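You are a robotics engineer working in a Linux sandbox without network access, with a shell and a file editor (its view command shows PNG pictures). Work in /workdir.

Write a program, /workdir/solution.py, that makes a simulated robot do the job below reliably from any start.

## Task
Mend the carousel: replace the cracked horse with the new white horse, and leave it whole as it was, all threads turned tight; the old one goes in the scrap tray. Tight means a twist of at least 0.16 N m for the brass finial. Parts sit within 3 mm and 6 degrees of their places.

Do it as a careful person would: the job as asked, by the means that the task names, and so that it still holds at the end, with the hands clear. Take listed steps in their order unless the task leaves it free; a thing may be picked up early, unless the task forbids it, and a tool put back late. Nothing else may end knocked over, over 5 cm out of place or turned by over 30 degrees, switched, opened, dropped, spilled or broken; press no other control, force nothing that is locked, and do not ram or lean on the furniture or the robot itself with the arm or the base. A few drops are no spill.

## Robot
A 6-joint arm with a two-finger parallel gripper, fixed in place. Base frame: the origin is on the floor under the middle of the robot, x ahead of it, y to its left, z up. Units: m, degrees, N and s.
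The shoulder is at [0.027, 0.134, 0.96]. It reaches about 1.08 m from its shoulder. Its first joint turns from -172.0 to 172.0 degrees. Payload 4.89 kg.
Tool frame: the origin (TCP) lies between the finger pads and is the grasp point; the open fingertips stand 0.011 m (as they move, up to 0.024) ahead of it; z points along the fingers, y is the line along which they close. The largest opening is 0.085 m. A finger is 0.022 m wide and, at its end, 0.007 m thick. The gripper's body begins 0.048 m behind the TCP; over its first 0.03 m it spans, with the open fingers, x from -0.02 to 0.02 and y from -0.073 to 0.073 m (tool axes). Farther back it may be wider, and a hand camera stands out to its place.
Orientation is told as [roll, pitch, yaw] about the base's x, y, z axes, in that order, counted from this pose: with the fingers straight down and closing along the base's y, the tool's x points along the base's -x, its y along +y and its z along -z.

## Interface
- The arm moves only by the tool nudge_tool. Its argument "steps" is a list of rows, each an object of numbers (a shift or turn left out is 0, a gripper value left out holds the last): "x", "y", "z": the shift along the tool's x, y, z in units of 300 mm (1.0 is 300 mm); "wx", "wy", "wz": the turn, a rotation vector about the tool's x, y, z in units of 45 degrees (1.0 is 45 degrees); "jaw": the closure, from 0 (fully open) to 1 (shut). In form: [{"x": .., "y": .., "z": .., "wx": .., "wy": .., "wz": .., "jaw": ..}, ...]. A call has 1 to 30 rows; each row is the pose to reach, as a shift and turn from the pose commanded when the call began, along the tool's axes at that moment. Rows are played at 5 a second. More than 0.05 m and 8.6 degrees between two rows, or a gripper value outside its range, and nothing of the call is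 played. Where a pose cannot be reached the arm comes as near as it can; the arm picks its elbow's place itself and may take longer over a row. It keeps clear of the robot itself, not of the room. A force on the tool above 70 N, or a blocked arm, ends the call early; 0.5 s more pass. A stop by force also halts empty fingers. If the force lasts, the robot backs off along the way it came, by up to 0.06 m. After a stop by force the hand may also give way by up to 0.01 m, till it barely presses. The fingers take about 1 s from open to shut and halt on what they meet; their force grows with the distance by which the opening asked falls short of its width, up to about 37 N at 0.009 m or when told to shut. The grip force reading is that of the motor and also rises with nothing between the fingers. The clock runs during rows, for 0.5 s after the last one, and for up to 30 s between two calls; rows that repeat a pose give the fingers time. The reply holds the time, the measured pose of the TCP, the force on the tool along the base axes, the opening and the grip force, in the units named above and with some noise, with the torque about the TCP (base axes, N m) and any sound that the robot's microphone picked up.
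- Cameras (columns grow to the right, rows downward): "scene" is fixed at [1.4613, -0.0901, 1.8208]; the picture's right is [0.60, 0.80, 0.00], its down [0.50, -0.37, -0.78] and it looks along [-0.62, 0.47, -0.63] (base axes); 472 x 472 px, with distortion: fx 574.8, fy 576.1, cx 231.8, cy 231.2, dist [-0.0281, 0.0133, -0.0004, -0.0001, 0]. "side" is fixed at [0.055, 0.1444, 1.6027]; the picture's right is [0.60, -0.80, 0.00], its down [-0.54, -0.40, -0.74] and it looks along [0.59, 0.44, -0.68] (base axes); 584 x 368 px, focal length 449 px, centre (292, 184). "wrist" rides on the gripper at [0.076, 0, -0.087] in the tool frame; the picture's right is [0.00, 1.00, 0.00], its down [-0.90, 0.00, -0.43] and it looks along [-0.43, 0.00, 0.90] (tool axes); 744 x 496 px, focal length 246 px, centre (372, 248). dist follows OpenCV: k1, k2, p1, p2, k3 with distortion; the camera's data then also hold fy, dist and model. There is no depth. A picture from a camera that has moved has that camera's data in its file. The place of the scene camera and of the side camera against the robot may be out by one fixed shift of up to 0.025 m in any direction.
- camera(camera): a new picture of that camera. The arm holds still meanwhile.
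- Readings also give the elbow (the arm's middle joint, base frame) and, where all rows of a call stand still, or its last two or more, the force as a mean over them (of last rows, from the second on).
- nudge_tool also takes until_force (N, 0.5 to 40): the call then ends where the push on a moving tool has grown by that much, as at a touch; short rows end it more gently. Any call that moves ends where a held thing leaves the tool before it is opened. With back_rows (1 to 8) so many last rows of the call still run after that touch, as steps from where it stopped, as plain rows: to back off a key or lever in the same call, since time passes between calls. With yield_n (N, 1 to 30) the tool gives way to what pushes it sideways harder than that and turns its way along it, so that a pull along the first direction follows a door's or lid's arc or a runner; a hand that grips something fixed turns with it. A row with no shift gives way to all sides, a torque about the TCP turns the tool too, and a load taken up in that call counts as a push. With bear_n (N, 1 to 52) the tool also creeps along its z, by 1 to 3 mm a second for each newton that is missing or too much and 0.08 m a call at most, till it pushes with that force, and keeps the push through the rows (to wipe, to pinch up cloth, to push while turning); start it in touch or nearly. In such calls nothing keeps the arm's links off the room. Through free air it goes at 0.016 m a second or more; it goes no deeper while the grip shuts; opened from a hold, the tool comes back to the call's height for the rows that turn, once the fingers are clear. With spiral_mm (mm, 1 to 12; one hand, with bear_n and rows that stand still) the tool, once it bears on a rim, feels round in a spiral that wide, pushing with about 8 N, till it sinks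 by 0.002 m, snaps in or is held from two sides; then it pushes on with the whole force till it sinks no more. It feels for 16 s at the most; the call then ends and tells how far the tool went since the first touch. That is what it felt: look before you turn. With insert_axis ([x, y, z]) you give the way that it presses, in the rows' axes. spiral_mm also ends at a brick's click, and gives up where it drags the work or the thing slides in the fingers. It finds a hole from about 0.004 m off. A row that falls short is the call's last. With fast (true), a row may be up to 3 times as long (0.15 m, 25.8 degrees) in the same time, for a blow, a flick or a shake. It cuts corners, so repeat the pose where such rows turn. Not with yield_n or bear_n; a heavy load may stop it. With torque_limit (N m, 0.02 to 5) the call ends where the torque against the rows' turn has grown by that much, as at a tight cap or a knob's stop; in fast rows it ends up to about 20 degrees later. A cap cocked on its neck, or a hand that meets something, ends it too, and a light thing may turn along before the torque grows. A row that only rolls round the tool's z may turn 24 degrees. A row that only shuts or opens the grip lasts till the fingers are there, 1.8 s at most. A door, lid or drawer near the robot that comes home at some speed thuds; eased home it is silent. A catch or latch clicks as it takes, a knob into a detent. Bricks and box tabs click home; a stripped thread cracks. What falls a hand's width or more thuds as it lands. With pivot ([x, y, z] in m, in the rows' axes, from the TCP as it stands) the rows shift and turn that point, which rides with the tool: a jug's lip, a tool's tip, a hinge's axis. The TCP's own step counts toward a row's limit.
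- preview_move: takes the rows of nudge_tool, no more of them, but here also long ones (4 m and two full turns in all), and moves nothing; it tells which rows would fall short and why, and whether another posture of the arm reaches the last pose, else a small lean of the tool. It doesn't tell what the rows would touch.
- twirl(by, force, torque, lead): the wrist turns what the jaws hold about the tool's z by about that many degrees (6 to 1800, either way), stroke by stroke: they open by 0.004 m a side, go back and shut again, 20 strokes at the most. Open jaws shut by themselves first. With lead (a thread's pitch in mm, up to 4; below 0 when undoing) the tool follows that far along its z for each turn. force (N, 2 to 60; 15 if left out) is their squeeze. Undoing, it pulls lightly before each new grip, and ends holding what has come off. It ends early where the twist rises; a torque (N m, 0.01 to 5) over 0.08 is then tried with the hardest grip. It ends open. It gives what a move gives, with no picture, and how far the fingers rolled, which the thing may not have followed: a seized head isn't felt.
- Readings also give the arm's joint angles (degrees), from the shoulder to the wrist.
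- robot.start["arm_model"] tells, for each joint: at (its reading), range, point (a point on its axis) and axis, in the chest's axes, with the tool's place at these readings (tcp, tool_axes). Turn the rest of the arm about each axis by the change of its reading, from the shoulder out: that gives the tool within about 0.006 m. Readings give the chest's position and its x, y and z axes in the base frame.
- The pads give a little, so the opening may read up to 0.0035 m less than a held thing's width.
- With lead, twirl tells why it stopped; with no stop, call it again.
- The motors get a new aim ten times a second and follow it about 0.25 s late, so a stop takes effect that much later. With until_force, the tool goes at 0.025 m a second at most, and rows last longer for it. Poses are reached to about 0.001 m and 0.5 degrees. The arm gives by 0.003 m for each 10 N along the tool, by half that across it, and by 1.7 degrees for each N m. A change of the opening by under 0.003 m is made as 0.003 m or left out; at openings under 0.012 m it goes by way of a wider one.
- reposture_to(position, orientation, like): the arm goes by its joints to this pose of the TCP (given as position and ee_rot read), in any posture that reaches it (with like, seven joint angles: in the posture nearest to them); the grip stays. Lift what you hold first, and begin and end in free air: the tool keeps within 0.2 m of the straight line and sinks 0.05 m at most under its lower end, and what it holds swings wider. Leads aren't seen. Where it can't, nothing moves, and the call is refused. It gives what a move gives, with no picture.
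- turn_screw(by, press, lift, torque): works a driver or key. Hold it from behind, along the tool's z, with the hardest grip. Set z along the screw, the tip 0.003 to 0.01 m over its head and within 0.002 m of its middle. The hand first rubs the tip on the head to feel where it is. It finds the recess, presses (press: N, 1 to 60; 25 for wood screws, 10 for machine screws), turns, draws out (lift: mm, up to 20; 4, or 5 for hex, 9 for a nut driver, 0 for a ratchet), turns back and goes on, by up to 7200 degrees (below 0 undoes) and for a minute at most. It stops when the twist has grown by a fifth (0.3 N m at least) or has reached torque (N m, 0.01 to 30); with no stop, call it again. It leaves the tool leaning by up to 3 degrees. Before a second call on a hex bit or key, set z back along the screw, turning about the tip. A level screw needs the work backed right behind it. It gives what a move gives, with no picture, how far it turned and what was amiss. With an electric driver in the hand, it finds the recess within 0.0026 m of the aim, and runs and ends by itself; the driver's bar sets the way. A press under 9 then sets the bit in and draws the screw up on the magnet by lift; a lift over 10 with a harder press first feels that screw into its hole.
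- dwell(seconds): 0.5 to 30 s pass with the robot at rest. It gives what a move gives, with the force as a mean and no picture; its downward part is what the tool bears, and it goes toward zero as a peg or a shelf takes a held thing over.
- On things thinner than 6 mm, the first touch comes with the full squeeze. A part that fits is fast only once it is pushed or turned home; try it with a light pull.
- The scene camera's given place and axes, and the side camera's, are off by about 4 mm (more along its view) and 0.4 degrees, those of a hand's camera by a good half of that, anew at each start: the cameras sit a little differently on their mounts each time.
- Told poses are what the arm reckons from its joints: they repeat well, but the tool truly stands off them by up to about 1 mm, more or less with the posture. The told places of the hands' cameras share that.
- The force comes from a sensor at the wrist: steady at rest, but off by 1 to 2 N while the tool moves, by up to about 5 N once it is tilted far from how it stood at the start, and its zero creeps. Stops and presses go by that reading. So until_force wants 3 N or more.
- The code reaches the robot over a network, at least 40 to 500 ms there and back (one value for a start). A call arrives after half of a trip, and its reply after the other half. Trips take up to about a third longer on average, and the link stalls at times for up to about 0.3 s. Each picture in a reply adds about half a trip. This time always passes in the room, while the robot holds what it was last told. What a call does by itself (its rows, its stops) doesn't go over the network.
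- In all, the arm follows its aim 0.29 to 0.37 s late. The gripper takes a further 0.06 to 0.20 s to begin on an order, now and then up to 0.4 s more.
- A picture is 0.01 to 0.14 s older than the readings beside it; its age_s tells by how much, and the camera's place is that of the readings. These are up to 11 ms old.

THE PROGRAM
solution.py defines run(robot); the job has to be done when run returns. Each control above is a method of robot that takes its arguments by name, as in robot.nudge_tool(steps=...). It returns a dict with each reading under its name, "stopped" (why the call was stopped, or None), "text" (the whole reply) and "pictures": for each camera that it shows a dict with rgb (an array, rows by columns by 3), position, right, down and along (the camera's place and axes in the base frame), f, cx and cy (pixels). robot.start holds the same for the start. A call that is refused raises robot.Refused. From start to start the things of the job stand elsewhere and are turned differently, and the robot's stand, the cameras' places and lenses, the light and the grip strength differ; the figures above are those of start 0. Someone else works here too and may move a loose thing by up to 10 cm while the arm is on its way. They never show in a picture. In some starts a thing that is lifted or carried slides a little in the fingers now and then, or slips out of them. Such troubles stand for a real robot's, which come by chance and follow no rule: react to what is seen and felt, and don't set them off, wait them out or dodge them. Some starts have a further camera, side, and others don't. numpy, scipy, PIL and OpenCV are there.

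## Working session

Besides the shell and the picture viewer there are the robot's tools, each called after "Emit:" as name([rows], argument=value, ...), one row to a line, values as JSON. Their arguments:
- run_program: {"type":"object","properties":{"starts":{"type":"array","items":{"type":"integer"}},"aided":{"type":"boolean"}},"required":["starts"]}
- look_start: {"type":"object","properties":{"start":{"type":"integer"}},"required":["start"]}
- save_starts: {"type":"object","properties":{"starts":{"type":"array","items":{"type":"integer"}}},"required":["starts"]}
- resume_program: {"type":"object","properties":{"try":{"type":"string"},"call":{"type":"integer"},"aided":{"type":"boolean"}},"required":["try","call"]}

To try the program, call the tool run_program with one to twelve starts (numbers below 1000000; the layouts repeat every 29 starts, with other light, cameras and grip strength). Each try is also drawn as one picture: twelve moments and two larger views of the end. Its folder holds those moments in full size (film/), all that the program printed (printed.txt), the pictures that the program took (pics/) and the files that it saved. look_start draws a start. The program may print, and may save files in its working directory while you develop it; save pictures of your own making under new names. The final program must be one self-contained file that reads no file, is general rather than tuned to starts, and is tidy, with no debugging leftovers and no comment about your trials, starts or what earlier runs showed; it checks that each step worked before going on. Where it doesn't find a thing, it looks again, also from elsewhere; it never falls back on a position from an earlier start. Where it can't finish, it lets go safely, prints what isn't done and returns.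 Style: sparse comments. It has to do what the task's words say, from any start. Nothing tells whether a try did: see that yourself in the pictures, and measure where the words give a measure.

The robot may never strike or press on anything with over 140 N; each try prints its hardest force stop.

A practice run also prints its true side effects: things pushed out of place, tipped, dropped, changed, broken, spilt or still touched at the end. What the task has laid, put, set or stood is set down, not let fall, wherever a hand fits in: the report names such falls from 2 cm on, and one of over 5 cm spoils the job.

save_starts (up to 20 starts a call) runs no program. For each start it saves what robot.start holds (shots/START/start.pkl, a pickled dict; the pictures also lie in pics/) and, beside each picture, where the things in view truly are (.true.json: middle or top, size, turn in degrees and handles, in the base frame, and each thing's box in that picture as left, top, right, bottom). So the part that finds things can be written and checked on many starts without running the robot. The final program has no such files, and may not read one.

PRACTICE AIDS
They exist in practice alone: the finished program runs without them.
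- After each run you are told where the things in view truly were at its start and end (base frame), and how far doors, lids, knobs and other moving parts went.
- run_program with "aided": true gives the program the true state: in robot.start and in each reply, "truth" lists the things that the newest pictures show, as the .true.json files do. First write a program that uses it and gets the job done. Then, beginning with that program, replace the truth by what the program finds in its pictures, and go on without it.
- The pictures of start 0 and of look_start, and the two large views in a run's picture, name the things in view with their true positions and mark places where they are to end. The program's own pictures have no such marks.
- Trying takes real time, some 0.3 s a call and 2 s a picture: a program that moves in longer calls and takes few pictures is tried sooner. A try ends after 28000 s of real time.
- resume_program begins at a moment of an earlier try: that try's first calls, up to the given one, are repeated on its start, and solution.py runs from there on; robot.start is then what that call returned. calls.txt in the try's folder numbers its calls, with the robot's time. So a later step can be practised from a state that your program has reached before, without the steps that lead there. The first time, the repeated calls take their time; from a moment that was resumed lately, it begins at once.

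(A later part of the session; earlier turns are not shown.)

Emit:
run_program(starts=[8000,8001,8002,8003,8004,8005,8006,8007,8008,8009,8010,8011])

```text
start 8000: the program ran to its end; ended at 445 s after 249 calls; force stops 0; side effects: none; picture: runs/058_start8000/film.png
truly, at the start (base frame, m): carousel base middle [0.516, 0.598, 0.899], turned 42.0 degrees; white horse middle [0.703, 0.551, 0.855], turned -8.0 degrees; white horse middle [0.553, 0.632, 0.891], turned 132.0 degrees; white horse middle [0.482, 0.635, 0.891], turned -138.0 degrees; white horse middle [0.479, 0.564, 0.891], turned -48.0 degrees; striped canopy middle [0.516, 0.598, 0.961], turned 42.0 degrees; brass finial middle [0.516, 0.598, 1.004], turned 42.0 degrees; cracked horse middle [0.55, 0.562, 0.891], turned 42.0 degrees; scrap tray top [0.305, 0.565, 0.804], turned 0.0 degrees; tissue box middle [0.048, 0.629, 0.836], turned 18.0 degrees; scrap tray middle [0.305, 0.565, 0.817], turned 0.0 degrees
truly, at the end (base frame, m): carousel base middle [0.516, 0.598, 0.899], turned 42.0 degrees; white horse middle [0.551, 0.561, 0.891], turned 42.0 degrees; white horse middle [0.553, 0.632, 0.891], turned 132.0 degrees; white horse middle [0.48, 0.564, 0.891], turned -48.0 degrees; striped canopy middle [0.516, 0.597, 0.961], turned 42.0 degrees; brass finial middle [0.516, 0.598, 1.004], turned 109.0 degrees; cracked horse middle [0.301, 0.559, 0.811], turned -36.0 degrees; scrap tray top [0.305, 0.565, 0.804], turned 0.0 degrees; scrap tray middle [0.305, 0.565, 0.817], turned 0.0 degrees; wooden block middle [0.702, 0.551, 0.808], turned -8.0 degrees
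truly, parts that move: top wrapping sideboard drawer slides from 0 (shut) to 308 (open) mm: 0 at the start, 0 to 0 on the way, 0 at the end; middle wrapping sideboard drawer slides from 0 (shut) to 308 (open) mm: 0 at the start, 0 to 0 on the way, 0 at the end
The carousel is mended.

start 8001: the program ran to its end; ended at 410 s after 241 calls; force stops 0; side effects: none; picture: runs/058_start8001/film.png
truly, at the start (base frame, m): carousel base middle [0.468, 0.673, 0.899], turned 0.0 degrees; white horse middle [0.68, 0.614, 0.855], turned 14.0 degrees; white horse middle [0.518, 0.674, 0.891], turned 90.0 degrees; white horse middle [0.468, 0.723, 0.891], turned 180.0 degrees; white horse middle [0.418, 0.672, 0.891], turned -90.0 degrees; striped canopy middle [0.468, 0.673, 0.961], turned 0.0 degrees; brass finial middle [0.468, 0.673, 1.004], turned 0.0 degrees; cracked horse middle [0.469, 0.623, 0.891], turned 0.0 degrees; scrap tray top [0.255, 0.665, 0.804], turned 0.0 degrees
truly, at the end (base frame, m): carousel base middle [0.469, 0.673, 0.899], turned 0.0 degrees; white horse middle [0.47, 0.622, 0.891], turned 0.0 degrees; white horse middle [0.519, 0.673, 0.891], turned 90.0 degrees; white horse middle [0.468, 0.723, 0.891], turned 180.0 degrees; white horse middle [0.419, 0.672, 0.891], turned -90.0 degrees; striped canopy middle [0.469, 0.673, 0.961], turned 0.0 degrees; brass finial middle [0.469, 0.673, 1.004], turned 68.0 degrees; cracked horse middle [0.25, 0.662, 0.811], turned -59.0 degrees; scrap tray top [0.255, 0.665, 0.804], turned 0.0 degrees; scrap tray middle [0.255, 0.665, 0.817], turned 0.0 degrees
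truly, parts that move: top wrapping sideboard drawer slides from 0 (shut) to 308 (open) mm: 0 at the start, 0 to 0 on the way, 0 at the end; middle wrapping sideboard drawer slides from 0 (shut) to 308 (open) mm: 0 at the start, 0 to 0 on the way, 0 at the end
The carousel is mended.

start 8002: the program ran to its end; ended at 520 s after 279 calls; force stops 0; side effects: none; picture: runs/058_start8002/film.png
truly, at the start (base frame, m): carousel base middle [0.464, 0.634, 0.899], turned 19.0 degrees; white horse middle [0.651, 0.534, 0.855], turned -2.0 degrees; white horse middle [0.511, 0.651, 0.891], turned 109.0 degrees; white horse middle [0.447, 0.681, 0.891], turned -161.0 degrees; white horse middle [0.417, 0.616, 0.891], turned -71.0 degrees; striped canopy middle [0.464, 0.634, 0.961], turned 19.0 degrees; brass finial middle [0.464, 0.634, 1.004], turned 19.0 degrees; cracked horse middle [0.481, 0.587, 0.891], turned 19.0 degrees; scrap tray top [0.255, 0.615, 0.804], turned 0.0 degrees
truly, at the end (base frame, m): carousel base middle [0.464, 0.634, 0.899], turned 19.0 degrees; white horse middle [0.481, 0.587, 0.891], turned 18.0 degrees; white horse middle [0.511, 0.651, 0.891], turned 109.0 degrees; white horse middle [0.447, 0.681, 0.891], turned -161.0 degrees; white horse middle [0.417, 0.617, 0.891], turned -71.0 degrees; striped canopy middle [0.465, 0.634, 0.961], turned 18.0 degrees; brass finial middle [0.464, 0.634, 1.004], turned 105.0 degrees; cracked horse middle [0.255, 0.607, 0.811], turned -21.0 degrees; scrap tray top [0.255, 0.615, 0.804], turned 0.0 degrees; scrap tray middle [0.255, 0.615, 0.817], turned 0.0 degrees; wooden block middle [0.649, 0.535, 0.808], turned -2.0 degrees
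truly, parts that move: top wrapping sideboard drawer slides from 0 (shut) to 308 (open) mm: 0 at the start, 0 to 0 on the way, 0 at the end; middle wrapping sideboard drawer slides from 0 (shut) to 308 (open) mm: 0 at the start, 0 to 0 on the way, 0 at the end
Could not screw the finial tight: the finial stands in an awkward place.
The carousel is mended.

start 8003: the program ran to its end; ended at 436 s after 240 calls; force stops 0; side effects: none; picture: runs/058_start8003/film.png
truly, at the start (base frame, m): carousel base middle [0.538, 0.506, 0.899], turned 2.0 degrees; white horse middle [0.712, 0.447, 0.855], turned 19.0 degrees; white horse middle [0.588, 0.509, 0.891], turned 92.0 degrees; white horse middle [0.535, 0.555, 0.891], turned -178.0 degrees; white horse middle [0.488, 0.502, 0.891], turned -88.0 degrees; striped canopy middle [0.538, 0.506, 0.961], turned 2.0 degrees; brass finial middle [0.538, 0.506, 1.004], turned 2.0 degrees; cracked horse middle [0.541, 0.456, 0.891], turned 2.0 degrees; scrap tray top [0.355, 0.515, 0.804], turned 0.0 degrees; scrap tray middle [0.355, 0.515, 0.817], turned 0.0 degrees
truly, at the end (base frame, m): carousel base middle [0.537, 0.506, 0.899], turned 2.0 degrees; white horse middle [0.541, 0.455, 0.891], turned 3.0 degrees; white horse middle [0.587, 0.509, 0.891], turned 92.0 degrees; white horse middle [0.534, 0.556, 0.891], turned -178.0 degrees; white horse middle [0.487, 0.503, 0.891], turned -88.0 degrees; striped canopy middle [0.537, 0.506, 0.961], turned 2.0 degrees; brass finial middle [0.537, 0.506, 1.004], turned 73.0 degrees; cracked horse middle [0.354, 0.506, 0.811], turned -16.0 degrees; scrap tray top [0.355, 0.515, 0.804], turned 0.0 degrees; scrap tray middle [0.355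, 0.515, 0.817], turned 0.0 degrees; wooden block middle [0.71, 0.447, 0.808], turned 19.0 degrees
truly, parts that move: top wrapping sideboard drawer slides from 0 (shut) to 308 (open) mm: 0 at the start, 0 to 0 on the way, 0 at the end; middle wrapping sideboard drawer slides from 0 (shut) to 308 (open) mm: 0 at the start, 0 to 0 on the way, 0 at the end
The carousel is mended.

start 8004: the program ran to its end; ended at 513 s after 269 calls; force stops 0; side effects: none; picture: runs/058_start8004/film.png
truly, at the start (base frame, m): carousel base middle [0.573, 0.685, 0.899], turned -23.0 degrees; white horse middle [0.722, 0.509, 0.855], turned -32.0 degrees; white horse middle [0.619, 0.666, 0.891], turned 67.0 degrees; white horse middle [0.591, 0.732, 0.891], turned 157.0 degrees; white horse middle [0.526, 0.704, 0.891], turned -113.0 degrees; striped canopy middle [0.573, 0.685, 0.961], turned -23.0 degrees; brass finial middle [0.573, 0.685, 1.004], turned -23.0 degrees; cracked horse middle [0.554, 0.639, 0.891], turned -23.0 degrees; scrap tray top [0.355, 0.565, 0.804], turned 0.0 degrees
truly, at the end (base frame, m): carousel base middle [0.572, 0.686, 0.899], turned -24.0 degrees; white horse middle [0.553, 0.64, 0.891], turned -24.0 degrees; white horse middle [0.619, 0.667, 0.891], turned 66.0 degrees; white horse middle [0.592, 0.732, 0.891], turned 156.0 degrees; white horse middle [0.526, 0.705, 0.891], turned -114.0 degrees; striped canopy middle [0.573, 0.686, 0.961], turned -24.0 degrees; brass finial middle [0.572, 0.686, 1.004], turned -82.0 degrees; cracked horse middle [0.354, 0.555, 0.811], turned -20.0 degrees; scrap tray top [0.355, 0.565, 0.804], turned 0.0 degrees; scrap tray middle [0.355, 0.565, 0.817], turned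 0.0 degrees; wooden block middle [0.722, 0.51, 0.808], turned -32.0 degrees
truly, parts that move: top wrapping sideboard drawer slides from 0 (shut) to 308 (open) mm: 0 at the start, 0 to 0 on the way, 0 at the end; middle wrapping sideboard drawer slides from 0 (shut) to 308 (open) mm: 0 at the start, 0 to 0 on the way, 0 at the end
Could not take the finial off: stopped in row 19: the held thing left the tool; the commanded pose is now the measured one.
Could not stand the finial up: stopped in row 29: the held thing left the tool; the commanded pose is now the measured one.
The carousel is mended.

start 8005: the program ran to its end; ended at 469 s after 240 calls; force stops 0; side effects: none; picture: runs/058_start8005/film.png
truly, at the start (base frame, m): carousel base middle [0.474, 0.638, 0.899], turned 10.0 degrees; white horse middle [0.664, 0.503, 0.855], turned 13.0 degrees; white horse middle [0.523, 0.647, 0.891], turned 100.0 degrees; white horse middle [0.465, 0.687, 0.891], turned -170.0 degrees; white horse middle [0.425, 0.629, 0.891], turned -80.0 degrees; striped canopy middle [0.474, 0.638, 0.961], turned 10.0 degrees; brass finial middle [0.474, 0.638, 1.004], turned 10.0 degrees; cracked horse middle [0.483, 0.589, 0.891], turned 10.0 degrees; scrap tray top [0.255, 0.565, 0.804], turned 0.0 degrees; scrap tray middle [0.255, 0.565, 0.817], turned 0.0 degrees
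truly, at the end (base frame, m): carousel base middle [0.474, 0.638, 0.899], turned 10.0 degrees; white horse middle [0.483, 0.588, 0.891], turned 10.0 degrees; white horse middle [0.523, 0.647, 0.891], turned 100.0 degrees; white horse middle [0.465, 0.687, 0.891], turned -171.0 degrees; white horse middle [0.425, 0.628, 0.891], turned -81.0 degrees; striped canopy middle [0.475, 0.637, 0.961], turned 10.0 degrees; brass finial middle [0.474, 0.638, 1.004], turned 48.0 degrees; cracked horse middle [0.251, 0.558, 0.811], turned -27.0 degrees; scrap tray top [0.255, 0.565, 0.804], turned 0.0 degrees; scrap tray middle [0.255, 0.565, 0.817], turned 0.0 degrees; wooden block middle [0.663, 0.503, 0.808], turned 13.0 degrees
truly, parts that move: top wrapping sideboard drawer slides from 0 (shut) to 308 (open) mm: 0 at the start, 0 to 0 on the way, 0 at the end; middle wrapping sideboard drawer slides from 0 (shut) to 308 (open) mm: 0 at the start, 0 to 0 on the way, 0 at the end
The carousel is mended.

start 8006: the program ran to its end; ended at 523 s after 274 calls; force stops 0; side effects: none; picture: runs/058_start8006/film.png
truly, at the start (base frame, m): carousel base middle [0.567, 0.539, 0.899], turned 7.0 degrees; white horse middle [0.731, 0.474, 0.855], turned 33.0 degrees; white horse middle [0.616, 0.546, 0.891], turned 97.0 degrees; white horse middle [0.56, 0.589, 0.891], turned -173.0 degrees; white horse middle [0.517, 0.532, 0.891], turned -83.0 degrees; striped canopy middle [0.567, 0.539, 0.961], turned 7.0 degrees; brass finial middle [0.567, 0.539, 1.004], turned 7.0 degrees; cracked horse middle [0.574, 0.49, 0.891], turned 7.0 degrees; scrap tray top [0.355, 0.515, 0.804], turned 0.0 degrees; scrap tray middle [0.355, 0.515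, 0.817], turned 0.0 degrees
truly, at the end (base frame, m): carousel base middle [0.567, 0.539, 0.899], turned 7.0 degrees; white horse middle [0.573, 0.49, 0.891], turned 7.0 degrees; white horse middle [0.616, 0.546, 0.891], turned 97.0 degrees; white horse middle [0.56, 0.589, 0.891], turned -173.0 degrees; white horse middle [0.517, 0.533, 0.891], turned -83.0 degrees; striped canopy middle [0.566, 0.539, 0.961], turned 6.0 degrees; brass finial middle [0.567, 0.539, 1.004], turned 73.0 degrees; cracked horse middle [0.352, 0.509, 0.811], turned -33.0 degrees; scrap tray top [0.355, 0.515, 0.804], turned 0.0 degrees; scrap tray middle [0.355, 0.515, 0.817], turned 0.0 degrees; wooden block middle [0.73, 0.473, 0.808], turned 33.0 degrees
truly, parts that move: top wrapping sideboard drawer slides from 0 (shut) to 308 (open) mm: 0 at the start, 0 to 0 on the way, 0 at the end; middle wrapping sideboard drawer slides from 0 (shut) to 308 (open) mm: 0 at the start, 0 to 0 on the way, 0 at the end
The carousel is mended.

start 8007: the program ran to its end; ended at 497 s after 248 calls; force stops 0; side effects: none; picture: runs/058_start8007/film.png
truly, at the start (base frame, m): carousel base middle [0.535, 0.653, 0.899], turned -1.0 degrees; white horse middle [0.747, 0.613, 0.855], turned -30.0 degrees; white horse middle [0.585, 0.653, 0.891], turned 89.0 degrees; white horse middle [0.535, 0.703, 0.891], turned 179.0 degrees; white horse middle [0.485, 0.653, 0.891], turned -91.0 degrees; striped canopy middle [0.535, 0.653, 0.961], turned -1.0 degrees; brass finial middle [0.535, 0.653, 1.004], turned -1.0 degrees; cracked horse middle [0.535, 0.603, 0.891], turned -1.0 degrees; scrap tray top [0.305, 0.665, 0.804], turned 0.0 degrees
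truly, at the end (base frame, m): carousel base middle [0.535, 0.653, 0.899], turned -1.0 degrees; white horse middle [0.536, 0.603, 0.891], turned -2.0 degrees; white horse middle [0.585, 0.653, 0.891], turned 89.0 degrees; white horse middle [0.535, 0.703, 0.891], turned 179.0 degrees; striped canopy middle [0.536, 0.652, 0.961], turned -1.0 degrees; brass finial middle [0.535, 0.653, 1.004], turned 66.0 degrees; cracked horse middle [0.299, 0.668, 0.811], turned -118.0 degrees; scrap tray top [0.305, 0.665, 0.804], turned 0.0 degrees; scrap tray middle [0.305, 0.665, 0.817], turned 0.0 degrees
truly, parts that move: top wrapping sideboard drawer slides from 0 (shut) to 308 (open) mm: 0 at the start, 0 to 0 on the way, 0 at the end
The carousel is mended.

start 8008: the program ran to its end; ended at 440 s after 255 calls; force stops 0; side effects: none; picture: runs/058_start8008/film.png
truly, at the start (base frame, m): carousel base middle [0.56, 0.641, 0.899], turned -15.0 degrees; white horse middle [0.738, 0.576, 0.855], turned -24.0 degrees; white horse middle [0.609, 0.629, 0.891], turned 75.0 degrees; white horse middle [0.572, 0.69, 0.891], turned 165.0 degrees; white horse middle [0.512, 0.653, 0.891], turned -105.0 degrees; striped canopy middle [0.56, 0.641, 0.961], turned -15.0 degrees; brass finial middle [0.56, 0.641, 1.004], turned -15.0 degrees; cracked horse middle [0.549, 0.592, 0.891], turned -15.0 degrees; scrap tray top [0.355, 0.615, 0.804], turned 0.0 degrees
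truly, at the end (base frame, m): carousel base middle [0.56, 0.641, 0.899], turned -15.0 degrees; white horse middle [0.549, 0.592, 0.891], turned -15.0 degrees; white horse middle [0.609, 0.629, 0.891], turned 75.0 degrees; white horse middle [0.572, 0.69, 0.891], turned 165.0 degrees; white horse middle [0.512, 0.653, 0.891], turned -105.0 degrees; striped canopy middle [0.561, 0.641, 0.961], turned -15.0 degrees; brass finial middle [0.56, 0.641, 1.004], turned 52.0 degrees; cracked horse middle [0.35, 0.611, 0.811], turned -53.0 degrees; scrap tray top [0.355, 0.614, 0.804], turned 0.0 degrees; scrap tray middle [0.355, 0.614, 0.817], turned 0.0 degrees; wooden block middle [0.738, 0.576, 0.808], turned -24.0 degrees
truly, parts that move: top wrapping sideboard drawer slides from 0 (shut) to 308 (open) mm: 0 at the start, 0 to 0 on the way, 0 at the end; middle wrapping sideboard drawer slides from 0 (shut) to 308 (open) mm: 0 at the start, 0 to 0 on the way, 0 at the end
The carousel is mended.

start 8009: the program ran to its end; ended at 433 s after 247 calls; force stops 0; side effects: none; picture: runs/058_start8009/film.png
truly, at the start (base frame, m): carousel base middle [0.47, 0.58, 0.899], turned 9.0 degrees; white horse middle [0.62, 0.541, 0.855], turned -11.0 degrees; white horse middle [0.519, 0.588, 0.891], turned 99.0 degrees; white horse middle [0.461, 0.629, 0.891], turned -171.0 degrees; white horse middle [0.421, 0.571, 0.891], turned -81.0 degrees; striped canopy middle [0.47, 0.58, 0.961], turned 9.0 degrees; brass finial middle [0.47, 0.58, 1.004], turned 9.0 degrees; cracked horse middle [0.479, 0.53, 0.891], turned 9.0 degrees; scrap tray top [0.255, 0.565, 0.804], turned 0.0 degrees; tissue box middle [-0.001, 0.629, 0.836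], turned 18.0 degrees
truly, at the end (base frame, m): carousel base middle [0.47, 0.58, 0.899], turned 9.0 degrees; white horse middle [0.478, 0.53, 0.891], turned 9.0 degrees; white horse middle [0.519, 0.588, 0.891], turned 99.0 degrees; white horse middle [0.461, 0.628, 0.891], turned -171.0 degrees; white horse middle [0.42, 0.571, 0.891], turned -81.0 degrees; striped canopy middle [0.469, 0.579, 0.961], turned 9.0 degrees; brass finial middle [0.47, 0.58, 1.004], turned 65.0 degrees; cracked horse middle [0.254, 0.557, 0.811], turned -30.0 degrees; scrap tray top [0.255, 0.565, 0.804], turned 0.0 degrees; scrap tray middle [0.255, 0.565, 0.817], turned 0.0 degrees; wooden block middle [0.619, 0.542, 0.808], turned -11.0 degrees
truly, parts that move: top wrapping sideboard drawer slides from 0 (shut) to 308 (open) mm: 0 at the start, 0 to 0 on the way, 0 at the end; middle wrapping sideboard drawer slides from 0 (shut) to 308 (open) mm: 0 at the start, 0 to 0 on the way, 0 at the end
The carousel is mended.

start 8010: the program ran to its end; ended at 514 s after 254 calls; force stops 0; side effects: none; picture: runs/058_start8010/film.png
truly, at the start (base frame, m): carousel base middle [0.56, 0.669, 0.899], turned 21.0 degrees; white horse middle [0.628, 0.486, 0.855], turned 3.0 degrees; white horse middle [0.607, 0.688, 0.891], turned 111.0 degrees; white horse middle [0.541, 0.715, 0.891], turned -159.0 degrees; white horse middle [0.514, 0.65, 0.891], turned -69.0 degrees; striped canopy middle [0.56, 0.669, 0.961], turned 21.0 degrees; brass finial middle [0.56, 0.669, 1.004], turned 21.0 degrees; cracked horse middle [0.579, 0.622, 0.891], turned 21.0 degrees; scrap tray top [0.355, 0.565, 0.804], turned 0.0 degrees; scrap tray middle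 [0.355, 0.565, 0.817], turned 0.0 degrees; wooden block middle [0.627, 0.486, 0.808], turned 3.0 degrees
truly, at the end (base frame, m): carousel base middle [0.561, 0.669, 0.899], turned 21.0 degrees; white horse middle [0.58, 0.622, 0.891], turned 21.0 degrees; white horse middle [0.607, 0.687, 0.891], turned 111.0 degrees; white horse middle [0.542, 0.715, 0.891], turned -159.0 degrees; white horse middle [0.515, 0.65, 0.891], turned -69.0 degrees; striped canopy middle [0.561, 0.668, 0.961], turned 21.0 degrees; brass finial middle [0.561, 0.669, 1.004], turned 76.0 degrees; cracked horse middle [0.352, 0.557, 0.811], turned -38.0 degrees; scrap tray top [0.355, 0.565, 0.804], turned 0.0 degrees; scrap tray middle [0.355, 0.565, 0.817], turned 0.0 degrees; wooden block middle [0.627, 0.486, 0.808], turned 3.0 degrees
truly, parts that move: top wrapping sideboard drawer slides from 0 (shut) to 308 (open) mm: 0 at the start, 0 to 0 on the way, 0 at the end; middle wrapping sideboard drawer slides from 0 (shut) to 308 (open) mm: 0 at the start, 0 to 0 on the way, 0 at the end
Could not screw the finial tight: the finial stands in an awkward place.
The carousel is mended.

start 8011: the program ran to its end; ended at 495 s after 255 calls; force stops 0; side effects: none; picture: runs/058_start8011/film.png
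truly, at the start (base frame, m): carousel base middle [0.59, 0.6, 0.899], turned 8.0 degrees; white horse middle [0.781, 0.551, 0.855], turned -25.0 degrees; white horse middle [0.639, 0.608, 0.891], turned 98.0 degrees; white horse middle [0.581, 0.649, 0.891], turned -172.0 degrees; white horse middle [0.54, 0.592, 0.891], turned -82.0 degrees; striped canopy middle [0.59, 0.6, 0.961], turned 8.0 degrees; brass finial middle [0.59, 0.6, 1.004], turned 8.0 degrees; cracked horse middle [0.598, 0.55, 0.891], turned 8.0 degrees; scrap tray top [0.355, 0.615, 0.804], turned 0.0 degrees
truly, at the end (base frame, m): carousel base middle [0.59, 0.6, 0.899], turned 8.0 degrees; white horse middle [0.599, 0.551, 0.891], turned 8.0 degrees; white horse middle [0.64, 0.608, 0.891], turned 98.0 degrees; white horse middle [0.583, 0.649, 0.891], turned -172.0 degrees; white horse middle [0.541, 0.592, 0.891], turned -82.0 degrees; striped canopy middle [0.591, 0.6, 0.961], turned 8.0 degrees; brass finial middle [0.59, 0.6, 1.004], turned 38.0 degrees; cracked horse middle [0.348, 0.611, 0.811], turned -72.0 degrees; scrap tray top [0.355, 0.614, 0.804], turned 0.0 degrees; scrap tray middle [0.355, 0.614, 0.817], turned 0.0 degrees
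truly, parts that move: top wrapping sideboard drawer slides from 0 (shut) to 308 (open) mm: 0 at the start, 0 to 0 on the way, 0 at the end; middle wrapping sideboard drawer slides from 0 (shut) to 308 (open) mm: 0 at the start, 0 to 0 on the way, 0 at the end
The carousel is mended.
```

Emit:
run_program(starts=[8012,8013,8014,8015,8016,8017,8018,8019,8020,8021,8022,8023])

```text
start 8012: the program ran to its end; ended at 485 s after 252 calls; force stops 0; side effects: none; picture: runs/059_start8012/film.png
truly, at the start (base frame, m): carousel base middle [0.514, 0.636, 0.899], turned -19.0 degrees; white horse middle [0.69, 0.474, 0.855], turned -3.0 degrees; white horse middle [0.561, 0.621, 0.891], turned 71.0 degrees; white horse middle [0.466, 0.651, 0.891], turned -109.0 degrees; striped canopy middle [0.514, 0.636, 0.961], turned -19.0 degrees; brass finial middle [0.514, 0.636, 1.004], turned -19.0 degrees; cracked horse middle [0.499, 0.589, 0.891], turned -19.0 degrees; scrap tray top [0.305, 0.515, 0.804], turned 0.0 degrees; tissue box middle [0.049, 0.579, 0.836], turned 18.0 degrees; scrap tray middle [0.305, 0.515, 0.817], turned 0.0 degrees
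truly, at the end (base frame, m): carousel base middle [0.514, 0.637, 0.899], turned -19.0 degrees; white horse middle [0.499, 0.589, 0.891], turned -19.0 degrees; white horse middle [0.561, 0.622, 0.891], turned 71.0 degrees; white horse middle [0.466, 0.652, 0.891], turned -109.0 degrees; striped canopy middle [0.514, 0.637, 0.961], turned -18.0 degrees; brass finial middle [0.514, 0.637, 1.004], turned 82.0 degrees; cracked horse middle [0.303, 0.508, 0.811], turned -17.0 degrees; scrap tray top [0.305, 0.515, 0.804], turned 0.0 degrees; scrap tray middle [0.305, 0.515, 0.817], turned 0.0 degrees; wooden block middle [0.689, 0.474, 0.808], turned -3.0 degrees
truly, parts that move: top wrapping sideboard drawer slides from 0 (shut) to 308 (open) mm: 0 at the start, 0 to 0 on the way, 0 at the end
The carousel is mended.

start 8013: the program ran to its end; ended at 611 s after 272 calls; force stops 0; side effects: none; picture: runs/059_start8013/film.png
truly, at the start (base frame, m): carousel base middle [0.522, 0.709, 0.899], turned 23.0 degrees; white horse middle [0.74, 0.655, 0.855], turned -22.0 degrees; white horse middle [0.568, 0.73, 0.891], turned 113.0 degrees; white horse middle [0.502, 0.755, 0.891], turned -157.0 degrees; white horse middle [0.476, 0.689, 0.891], turned -67.0 degrees; striped canopy middle [0.522, 0.709, 0.961], turned 23.0 degrees; brass finial middle [0.522, 0.709, 1.004], turned 23.0 degrees; cracked horse middle [0.542, 0.664, 0.891], turned 23.0 degrees; scrap tray top [0.305, 0.715, 0.804], turned 0.0 degrees
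truly, at the end (base frame, m): carousel base middle [0.522, 0.71, 0.899], turned 23.0 degrees; white horse middle [0.543, 0.664, 0.891], turned 22.0 degrees; white horse middle [0.568, 0.73, 0.891], turned 113.0 degrees; white horse middle [0.502, 0.755, 0.891], turned -157.0 degrees; white horse middle [0.476, 0.689, 0.891], turned -67.0 degrees; striped canopy middle [0.522, 0.709, 0.961], turned 23.0 degrees; brass finial middle [0.522, 0.71, 1.004], turned -173.0 degrees; cracked horse middle [0.313, 0.72, 0.811], turned 125.0 degrees; scrap tray top [0.305, 0.715, 0.804], turned 0.0 degrees; scrap tray middle [0.305, 0.715, 0.817], turned 0.0 degrees
truly, parts that move: top wrapping sideboard drawer slides from 0 (shut) to 308 (open) mm: 0 at the start, 0 to 0 on the way, 0 at the end
Could not screw the finial tight: stopped in row 4: the held thing left the tool; the commanded pose is now the measured one.
The carousel is mended.

start 8014: the program ran to its end; ended at 462 s after 260 calls; force stops 0; side effects: none; picture: runs/059_start8014/film.png
truly, at the start (base frame, m): carousel base middle [0.475, 0.674, 0.899], turned 20.0 degrees; white horse middle [0.649, 0.604, 0.855], turned -34.0 degrees; white horse middle [0.522, 0.692, 0.891], turned 110.0 degrees; white horse middle [0.457, 0.72, 0.891], turned -160.0 degrees; white horse middle [0.428, 0.656, 0.891], turned -70.0 degrees; striped canopy middle [0.475, 0.674, 0.961], turned 20.0 degrees; brass finial middle [0.475, 0.674, 1.004], turned 20.0 degrees; cracked horse middle [0.493, 0.627, 0.891], turned 20.0 degrees; scrap tray top [0.255, 0.665, 0.804], turned 0.0 degrees
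truly, at the end (base frame, m): carousel base middle [0.475, 0.674, 0.899], turned 20.0 degrees; white horse middle [0.494, 0.627, 0.891], turned 20.0 degrees; white horse middle [0.522, 0.692, 0.891], turned 110.0 degrees; white horse middle [0.457, 0.721, 0.891], turned -160.0 degrees; white horse middle [0.429, 0.656, 0.891], turned -70.0 degrees; striped canopy middle [0.476, 0.674, 0.961], turned 20.0 degrees; brass finial middle [0.475, 0.674, 1.004], turned 87.0 degrees; cracked horse middle [0.248, 0.661, 0.811], turned -60.0 degrees; scrap tray top [0.255, 0.665, 0.804], turned 0.0 degrees; scrap tray middle [0.255, 0.665, 0.817], turned 0.0 degrees; wooden block middle [0.648, 0.605, 0.808], turned -34.0 degrees
truly, parts that move: top wrapping sideboard drawer slides from 0 (shut) to 308 (open) mm: 0 at the start, 0 to 0 on the way, 0 at the end; middle wrapping sideboard drawer slides from 0 (shut) to 308 (open) mm: 0 at the start, 0 to 0 on the way, 0 at the end
The carousel is mended.

start 8015: the program ran to its end; ended at 459 s after 250 calls; force stops 0; side effects: none; picture: runs/059_start8015/film.png
truly, at the start (base frame, m): carousel base middle [0.477, 0.629, 0.899], turned -10.0 degrees; white horse middle [0.655, 0.584, 0.855], turned -24.0 degrees; white horse middle [0.526, 0.622, 0.891], turned 80.0 degrees; white horse middle [0.484, 0.679, 0.891], turned 170.0 degrees; white horse middle [0.427, 0.637, 0.891], turned -100.0 degrees; striped canopy middle [0.477, 0.629, 0.961], turned -10.0 degrees; brass finial middle [0.477, 0.629, 1.004], turned -10.0 degrees; cracked horse middle [0.469, 0.58, 0.891], turned -10.0 degrees; scrap tray top [0.255, 0.615, 0.804], turned 0.0 degrees; scrap tray middle [0.255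, 0.615, 0.817], turned 0.0 degrees
truly, at the end (base frame, m): carousel base middle [0.477, 0.629, 0.899], turned -10.0 degrees; white horse middle [0.469, 0.579, 0.891], turned -10.0 degrees; white horse middle [0.526, 0.622, 0.891], turned 80.0 degrees; white horse middle [0.484, 0.679, 0.891], turned 170.0 degrees; white horse middle [0.427, 0.637, 0.891], turned -100.0 degrees; striped canopy middle [0.476, 0.629, 0.961], turned -10.0 degrees; brass finial middle [0.477, 0.629, 1.004], turned 56.0 degrees; cracked horse middle [0.253, 0.605, 0.811], turned -27.0 degrees; scrap tray top [0.255, 0.614, 0.804], turned 0.0 degrees; scrap tray middle [0.255, 0.614, 0.817], turned 0.0 degrees; wooden block middle [0.654, 0.584, 0.808], turned -24.0 degrees
truly, parts that move: top wrapping sideboard drawer slides from 0 (shut) to 308 (open) mm: 0 at the start, 0 to 0 on the way, 0 at the end; middle wrapping sideboard drawer slides from 0 (shut) to 308 (open) mm: 0 at the start, 0 to 0 on the way, 0 at the end
The carousel is mended.

start 8016: the program ran to its end; ended at 476 s after 238 calls; force stops 0; side effects: none; picture: runs/059_start8016/film.png
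truly, at the start (base frame, m): carousel base middle [0.475, 0.643, 0.899], turned 13.0 degrees; white horse middle [0.677, 0.521, 0.855], turned 18.0 degrees; white horse middle [0.524, 0.655, 0.891], turned 103.0 degrees; white horse middle [0.463, 0.692, 0.891], turned -167.0 degrees; white horse middle [0.426, 0.631, 0.891], turned -77.0 degrees; striped canopy middle [0.475, 0.643, 0.961], turned 13.0 degrees; brass finial middle [0.475, 0.643, 1.004], turned 13.0 degrees; cracked horse middle [0.487, 0.595, 0.891], turned 13.0 degrees; scrap tray top [0.255, 0.565, 0.804], turned 0.0 degrees; scrap tray middle [0.255, 0.565, 0.817], turned 0.0 degrees
truly, at the end (base frame, m): carousel base middle [0.475, 0.644, 0.899], turned 12.0 degrees; white horse middle [0.487, 0.595, 0.891], turned 12.0 degrees; white horse middle [0.524, 0.655, 0.891], turned 102.0 degrees; white horse middle [0.463, 0.692, 0.891], turned -168.0 degrees; white horse middle [0.427, 0.632, 0.891], turned -78.0 degrees; striped canopy middle [0.475, 0.644, 0.961], turned 12.0 degrees; brass finial middle [0.475, 0.644, 1.004], turned 108.0 degrees; cracked horse middle [0.251, 0.559, 0.811], turned -25.0 degrees; scrap tray top [0.255, 0.565, 0.804], turned 0.0 degrees; scrap tray middle [0.255, 0.565, 0.817], turned 0.0 degrees; wooden block middle [0.676, 0.52, 0.808], turned 18.0 degrees
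truly, parts that move: top wrapping sideboard drawer slides from 0 (shut) to 308 (open) mm: 0 at the start, 0 to 0 on the way, 0 at the end; middle wrapping sideboard drawer slides from 0 (shut) to 308 (open) mm: 0 at the start, 0 to 0 on the way, 0 at the end
The carousel is mended.

start 8017: the program ran to its end; ended at 473 s after 251 calls; force stops 0; side effects: none; picture: runs/059_start8017/film.png
truly, at the start (base frame, m): carousel base middle [0.448, 0.727, 0.899], turned -7.0 degrees; white horse middle [0.651, 0.511, 0.855], turned -18.0 degrees; white horse middle [0.498, 0.721, 0.891], turned 83.0 degrees; white horse middle [0.399, 0.732, 0.891], turned -97.0 degrees; striped canopy middle [0.448, 0.727, 0.961], turned -7.0 degrees; brass finial middle [0.448, 0.727, 1.004], turned -7.0 degrees; cracked horse middle [0.443, 0.677, 0.891], turned -7.0 degrees; scrap tray top [0.255, 0.565, 0.804], turned 0.0 degrees
truly, at the end (base frame, m): carousel base middle [0.448, 0.727, 0.899], turned -7.0 degrees; white horse middle [0.442, 0.677, 0.891], turned -8.0 degrees; white horse middle [0.498, 0.722, 0.891], turned 83.0 degrees; striped canopy middle [0.448, 0.728, 0.961], turned -8.0 degrees; brass finial middle [0.448, 0.727, 1.004], turned 27.0 degrees; cracked horse middle [0.251, 0.557, 0.811], turned -26.0 degrees; scrap tray top [0.255, 0.564, 0.804], turned 0.0 degrees; scrap tray middle [0.255, 0.564, 0.817], turned 0.0 degrees
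truly, parts that move: top wrapping sideboard drawer slides from 0 (shut) to 308 (open) mm: 0 at the start, 0 to 0 on the way, 0 at the end; middle wrapping sideboard drawer slides from 0 (shut) to 308 (open) mm: 0 at the start, 0 to 0 on the way, 0 at the end
The carousel is mended.

start 8018: the program ran to its end; ended at 469 s after 263 calls; force stops 0; side effects: none; picture: runs/059_start8018/film.png
truly, at the start (base frame, m): carousel base middle [0.517, 0.594, 0.899], turned 4.0 degrees; white horse middle [0.749, 0.622, 0.855], turned -5.0 degrees; white horse middle [0.567, 0.598, 0.891], turned 94.0 degrees; white horse middle [0.467, 0.59, 0.891], turned -86.0 degrees; striped canopy middle [0.517, 0.594, 0.961], turned 4.0 degrees; brass finial middle [0.517, 0.594, 1.004], turned 4.0 degrees; cracked horse middle [0.521, 0.544, 0.891], turned 4.0 degrees; scrap tray top [0.305, 0.615, 0.804], turned 0.0 degrees
truly, at the end (base frame, m): carousel base middle [0.517, 0.594, 0.899], turned 4.0 degrees; white horse middle [0.521, 0.544, 0.891], turned 4.0 degrees; white horse middle [0.567, 0.598, 0.891], turned 94.0 degrees; striped canopy middle [0.517, 0.593, 0.961], turned 4.0 degrees; brass finial middle [0.517, 0.594, 1.004], turned 93.0 degrees; cracked horse middle [0.306, 0.605, 0.811], turned -18.0 degrees; scrap tray top [0.305, 0.615, 0.804], turned 0.0 degrees; scrap tray middle [0.305, 0.615, 0.817], turned 0.0 degrees
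truly, parts that move: top wrapping sideboard drawer slides from 0 (shut) to 308 (open) mm: 0 at the start, 0 to 0 on the way, 0 at the end
Could not screw the finial tight: stopped in row 4: the held thing left the tool; the commanded pose is now the measured one.
The carousel is mended.

start 8019: the program ran to its end; ended at 476 s after 251 calls; force stops 0; side effects: none; picture: runs/059_start8019/film.png
truly, at the start (base frame, m): carousel base middle [0.424, 0.555, 0.899], turned 14.0 degrees; white horse middle [0.591, 0.492, 0.855], turned 2.0 degrees; white horse middle [0.472, 0.568, 0.891], turned 104.0 degrees; white horse middle [0.411, 0.603, 0.891], turned -166.0 degrees; white horse middle [0.376, 0.542, 0.891], turned -76.0 degrees; striped canopy middle [0.424, 0.555, 0.961], turned 14.0 degrees; brass finial middle [0.424, 0.555, 1.004], turned 14.0 degrees; cracked horse middle [0.437, 0.507, 0.891], turned 14.0 degrees; scrap tray top [0.205, 0.565, 0.804], turned 0.0 degrees
truly, at the end (base frame, m): carousel base middle [0.424, 0.555, 0.899], turned 14.0 degrees; white horse middle [0.438, 0.507, 0.891], turned 14.0 degrees; white horse middle [0.472, 0.568, 0.891], turned 104.0 degrees; white horse middle [0.411, 0.603, 0.891], turned -166.0 degrees; white horse middle [0.376, 0.542, 0.891], turned -76.0 degrees; striped canopy middle [0.425, 0.555, 0.961], turned 14.0 degrees; brass finial middle [0.424, 0.555, 1.004], turned 83.0 degrees; cracked horse middle [0.208, 0.558, 0.811], turned 14.0 degrees; scrap tray top [0.206, 0.564, 0.804], turned 0.0 degrees; scrap tray middle [0.206, 0.564, 0.817], turned 0.0 degrees; wooden block middle [0.59, 0.492, 0.808], turned 2.0 degrees
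truly, parts that move: top wrapping sideboard drawer slides from 0 (shut) to 308 (open) mm: 0 at the start, 0 to 0 on the way, 0 at the end
The carousel is mended.

start 8020: the program ran to its end; ended at 477 s after 268 calls; force stops 0; side effects: none; picture: runs/059_start8020/film.png
truly, at the start (base frame, m): carousel base middle [0.617, 0.605, 0.899], turned 4.0 degrees; white horse middle [0.813, 0.544, 0.855], turned -10.0 degrees; white horse middle [0.667, 0.609, 0.891], turned 94.0 degrees; white horse middle [0.613, 0.655, 0.891], turned -176.0 degrees; white horse middle [0.567, 0.601, 0.891], turned -86.0 degrees; striped canopy middle [0.617, 0.605, 0.961], turned 4.0 degrees; brass finial middle [0.617, 0.605, 1.004], turned 4.0 degrees; cracked horse middle [0.621, 0.555, 0.891], turned 4.0 degrees; scrap tray top [0.405, 0.615, 0.804], turned 0.0 degrees; scrap tray middle [0.405, 0.615, 0.817], turned 0.0 degrees
truly, at the end (base frame, m): carousel base middle [0.617, 0.605, 0.899], turned 3.0 degrees; white horse middle [0.621, 0.555, 0.891], turned 3.0 degrees; white horse middle [0.667, 0.609, 0.891], turned 93.0 degrees; white horse middle [0.613, 0.655, 0.891], turned -177.0 degrees; white horse middle [0.567, 0.602, 0.891], turned -87.0 degrees; striped canopy middle [0.618, 0.606, 0.961], turned 3.0 degrees; brass finial middle [0.617, 0.605, 1.004], turned 69.0 degrees; cracked horse middle [0.413, 0.619, 0.811], turned 125.0 degrees; scrap tray top [0.405, 0.615, 0.804], turned 0.0 degrees; scrap tray middle [0.405, 0.615, 0.817], turned 0.0 degrees
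truly, parts that move: top wrapping sideboard drawer slides from 0 (shut) to 308 (open) mm: 0 at the start, 0 to 0 on the way, 0 at the end
The carousel is mended.

start 8021: the program ran to its end; ended at 520 s after 266 calls; force stops 0; side effects: none; picture: runs/059_start8021/film.png
truly, at the start (base frame, m): carousel base middle [0.462, 0.596, 0.899], turned -19.0 degrees; white horse middle [0.704, 0.581, 0.855], turned -3.0 degrees; white horse middle [0.509, 0.581, 0.891], turned 71.0 degrees; white horse middle [0.478, 0.644, 0.891], turned 161.0 degrees; white horse middle [0.414, 0.612, 0.891], turned -109.0 degrees; striped canopy middle [0.462, 0.596, 0.961], turned -19.0 degrees; brass finial middle [0.462, 0.596, 1.004], turned -19.0 degrees; cracked horse middle [0.446, 0.549, 0.891], turned -19.0 degrees; scrap tray top [0.255, 0.615, 0.804], turned 0.0 degrees
truly, at the end (base frame, m): carousel base middle [0.462, 0.596, 0.899], turned -20.0 degrees; white horse middle [0.447, 0.548, 0.891], turned -20.0 degrees; white horse middle [0.509, 0.581, 0.891], turned 70.0 degrees; white horse middle [0.478, 0.644, 0.891], turned 160.0 degrees; white horse middle [0.415, 0.612, 0.891], turned -110.0 degrees; striped canopy middle [0.463, 0.596, 0.961], turned -19.0 degrees; brass finial middle [0.462, 0.596, 1.004], turned 53.0 degrees; cracked horse middle [0.253, 0.608, 0.811], turned -18.0 degrees; scrap tray top [0.255, 0.615, 0.804], turned 0.0 degrees; scrap tray middle [0.255, 0.615, 0.817], turned 0.0 degrees
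truly, parts that move: top wrapping sideboard drawer slides from 0 (shut) to 308 (open) mm: 0 at the start, 0 to 0 on the way, 0 at the end
Could not put the canopy back: stopped in row 4: the held thing left the tool; the commanded pose is now the measured one.
The carousel is mended.

start 8022: the program ran to its end; ended at 446 s after 265 calls; force stops 0; side effects: none; picture: runs/059_start8022/film.png
truly, at the start (base frame, m): carousel base middle [0.458, 0.594, 0.899], turned 5.0 degrees; white horse middle [0.645, 0.502, 0.855], turned -30.0 degrees; white horse middle [0.508, 0.6, 0.891], turned 95.0 degrees; white horse middle [0.408, 0.588, 0.891], turned -85.0 degrees; striped canopy middle [0.458, 0.594, 0.961], turned 5.0 degrees; brass finial middle [0.458, 0.594, 1.004], turned 5.0 degrees; cracked horse middle [0.464, 0.544, 0.891], turned 5.0 degrees; scrap tray top [0.255, 0.565, 0.804], turned 0.0 degrees
truly, at the end (base frame, m): carousel base middle [0.458, 0.594, 0.899], turned 5.0 degrees; white horse middle [0.464, 0.544, 0.891], turned 5.0 degrees; white horse middle [0.508, 0.599, 0.891], turned 95.0 degrees; white horse middle [0.452, 0.643, 0.891], turned -175.0 degrees; striped canopy middle [0.458, 0.593, 0.961], turned 6.0 degrees; brass finial middle [0.458, 0.594, 1.004], turned 41.0 degrees; cracked horse middle [0.252, 0.557, 0.811], turned -33.0 degrees; scrap tray top [0.255, 0.565, 0.804], turned 0.0 degrees; scrap tray middle [0.255, 0.565, 0.817], turned 0.0 degrees; wooden block middle [0.644, 0.503, 0.808], turned -30.0 degrees
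truly, parts that move: top wrapping sideboard drawer slides from 0 (shut) to 308 (open) mm: 0 at the start, 0 to 0 on the way, 0 at the end; middle wrapping sideboard drawer slides from 0 (shut) to 308 (open) mm: 0 at the start, 0 to 0 on the way, 0 at the end
The carousel is mended.

start 8023: the program ran to its end; ended at 503 s after 273 calls; force stops 0; side effects: none; picture: runs/059_start8023/film.png
truly, at the start (base frame, m): carousel base middle [0.622, 0.593, 0.899], turned -30.0 degrees; white horse middle [0.858, 0.476, 0.855], turned -5.0 degrees; white horse middle [0.666, 0.569, 0.891], turned 60.0 degrees; white horse middle [0.646, 0.637, 0.891], turned 150.0 degrees; white horse middle [0.578, 0.617, 0.891], turned -120.0 degrees; striped canopy middle [0.622, 0.593, 0.961], turned -30.0 degrees; brass finial middle [0.622, 0.593, 1.004], turned -30.0 degrees; cracked horse middle [0.598, 0.549, 0.891], turned -30.0 degrees; scrap tray top [0.405, 0.515, 0.804], turned 0.0 degrees
truly, at the end (base frame, m): carousel base middle [0.622, 0.593, 0.899], turned -30.0 degrees; white horse middle [0.598, 0.549, 0.891], turned -29.0 degrees; white horse middle [0.666, 0.569, 0.891], turned 60.0 degrees; white horse middle [0.646, 0.637, 0.891], turned 150.0 degrees; striped canopy middle [0.621, 0.593, 0.961], turned -30.0 degrees; brass finial middle [0.622, 0.593, 1.004], turned -30.0 degrees; cracked horse middle [0.402, 0.509, 0.811], turned -29.0 degrees; scrap tray top [0.405, 0.515, 0.804], turned 0.0 degrees; scrap tray middle [0.405, 0.515, 0.817], turned 0.0 degrees
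truly, parts that move: top wrapping sideboard drawer slides from 0 (shut) to 308 (open) mm: 0 at the start, 0 to 0 on the way, 0 at the end; middle wrapping sideboard drawer slides from 0 (shut) to 308 (open) mm: 0 at the start, 0 to 0 on the way, 0 at the end
Could not screw the finial tight: the finial stands in an awkward place.
The carousel is mended.
```

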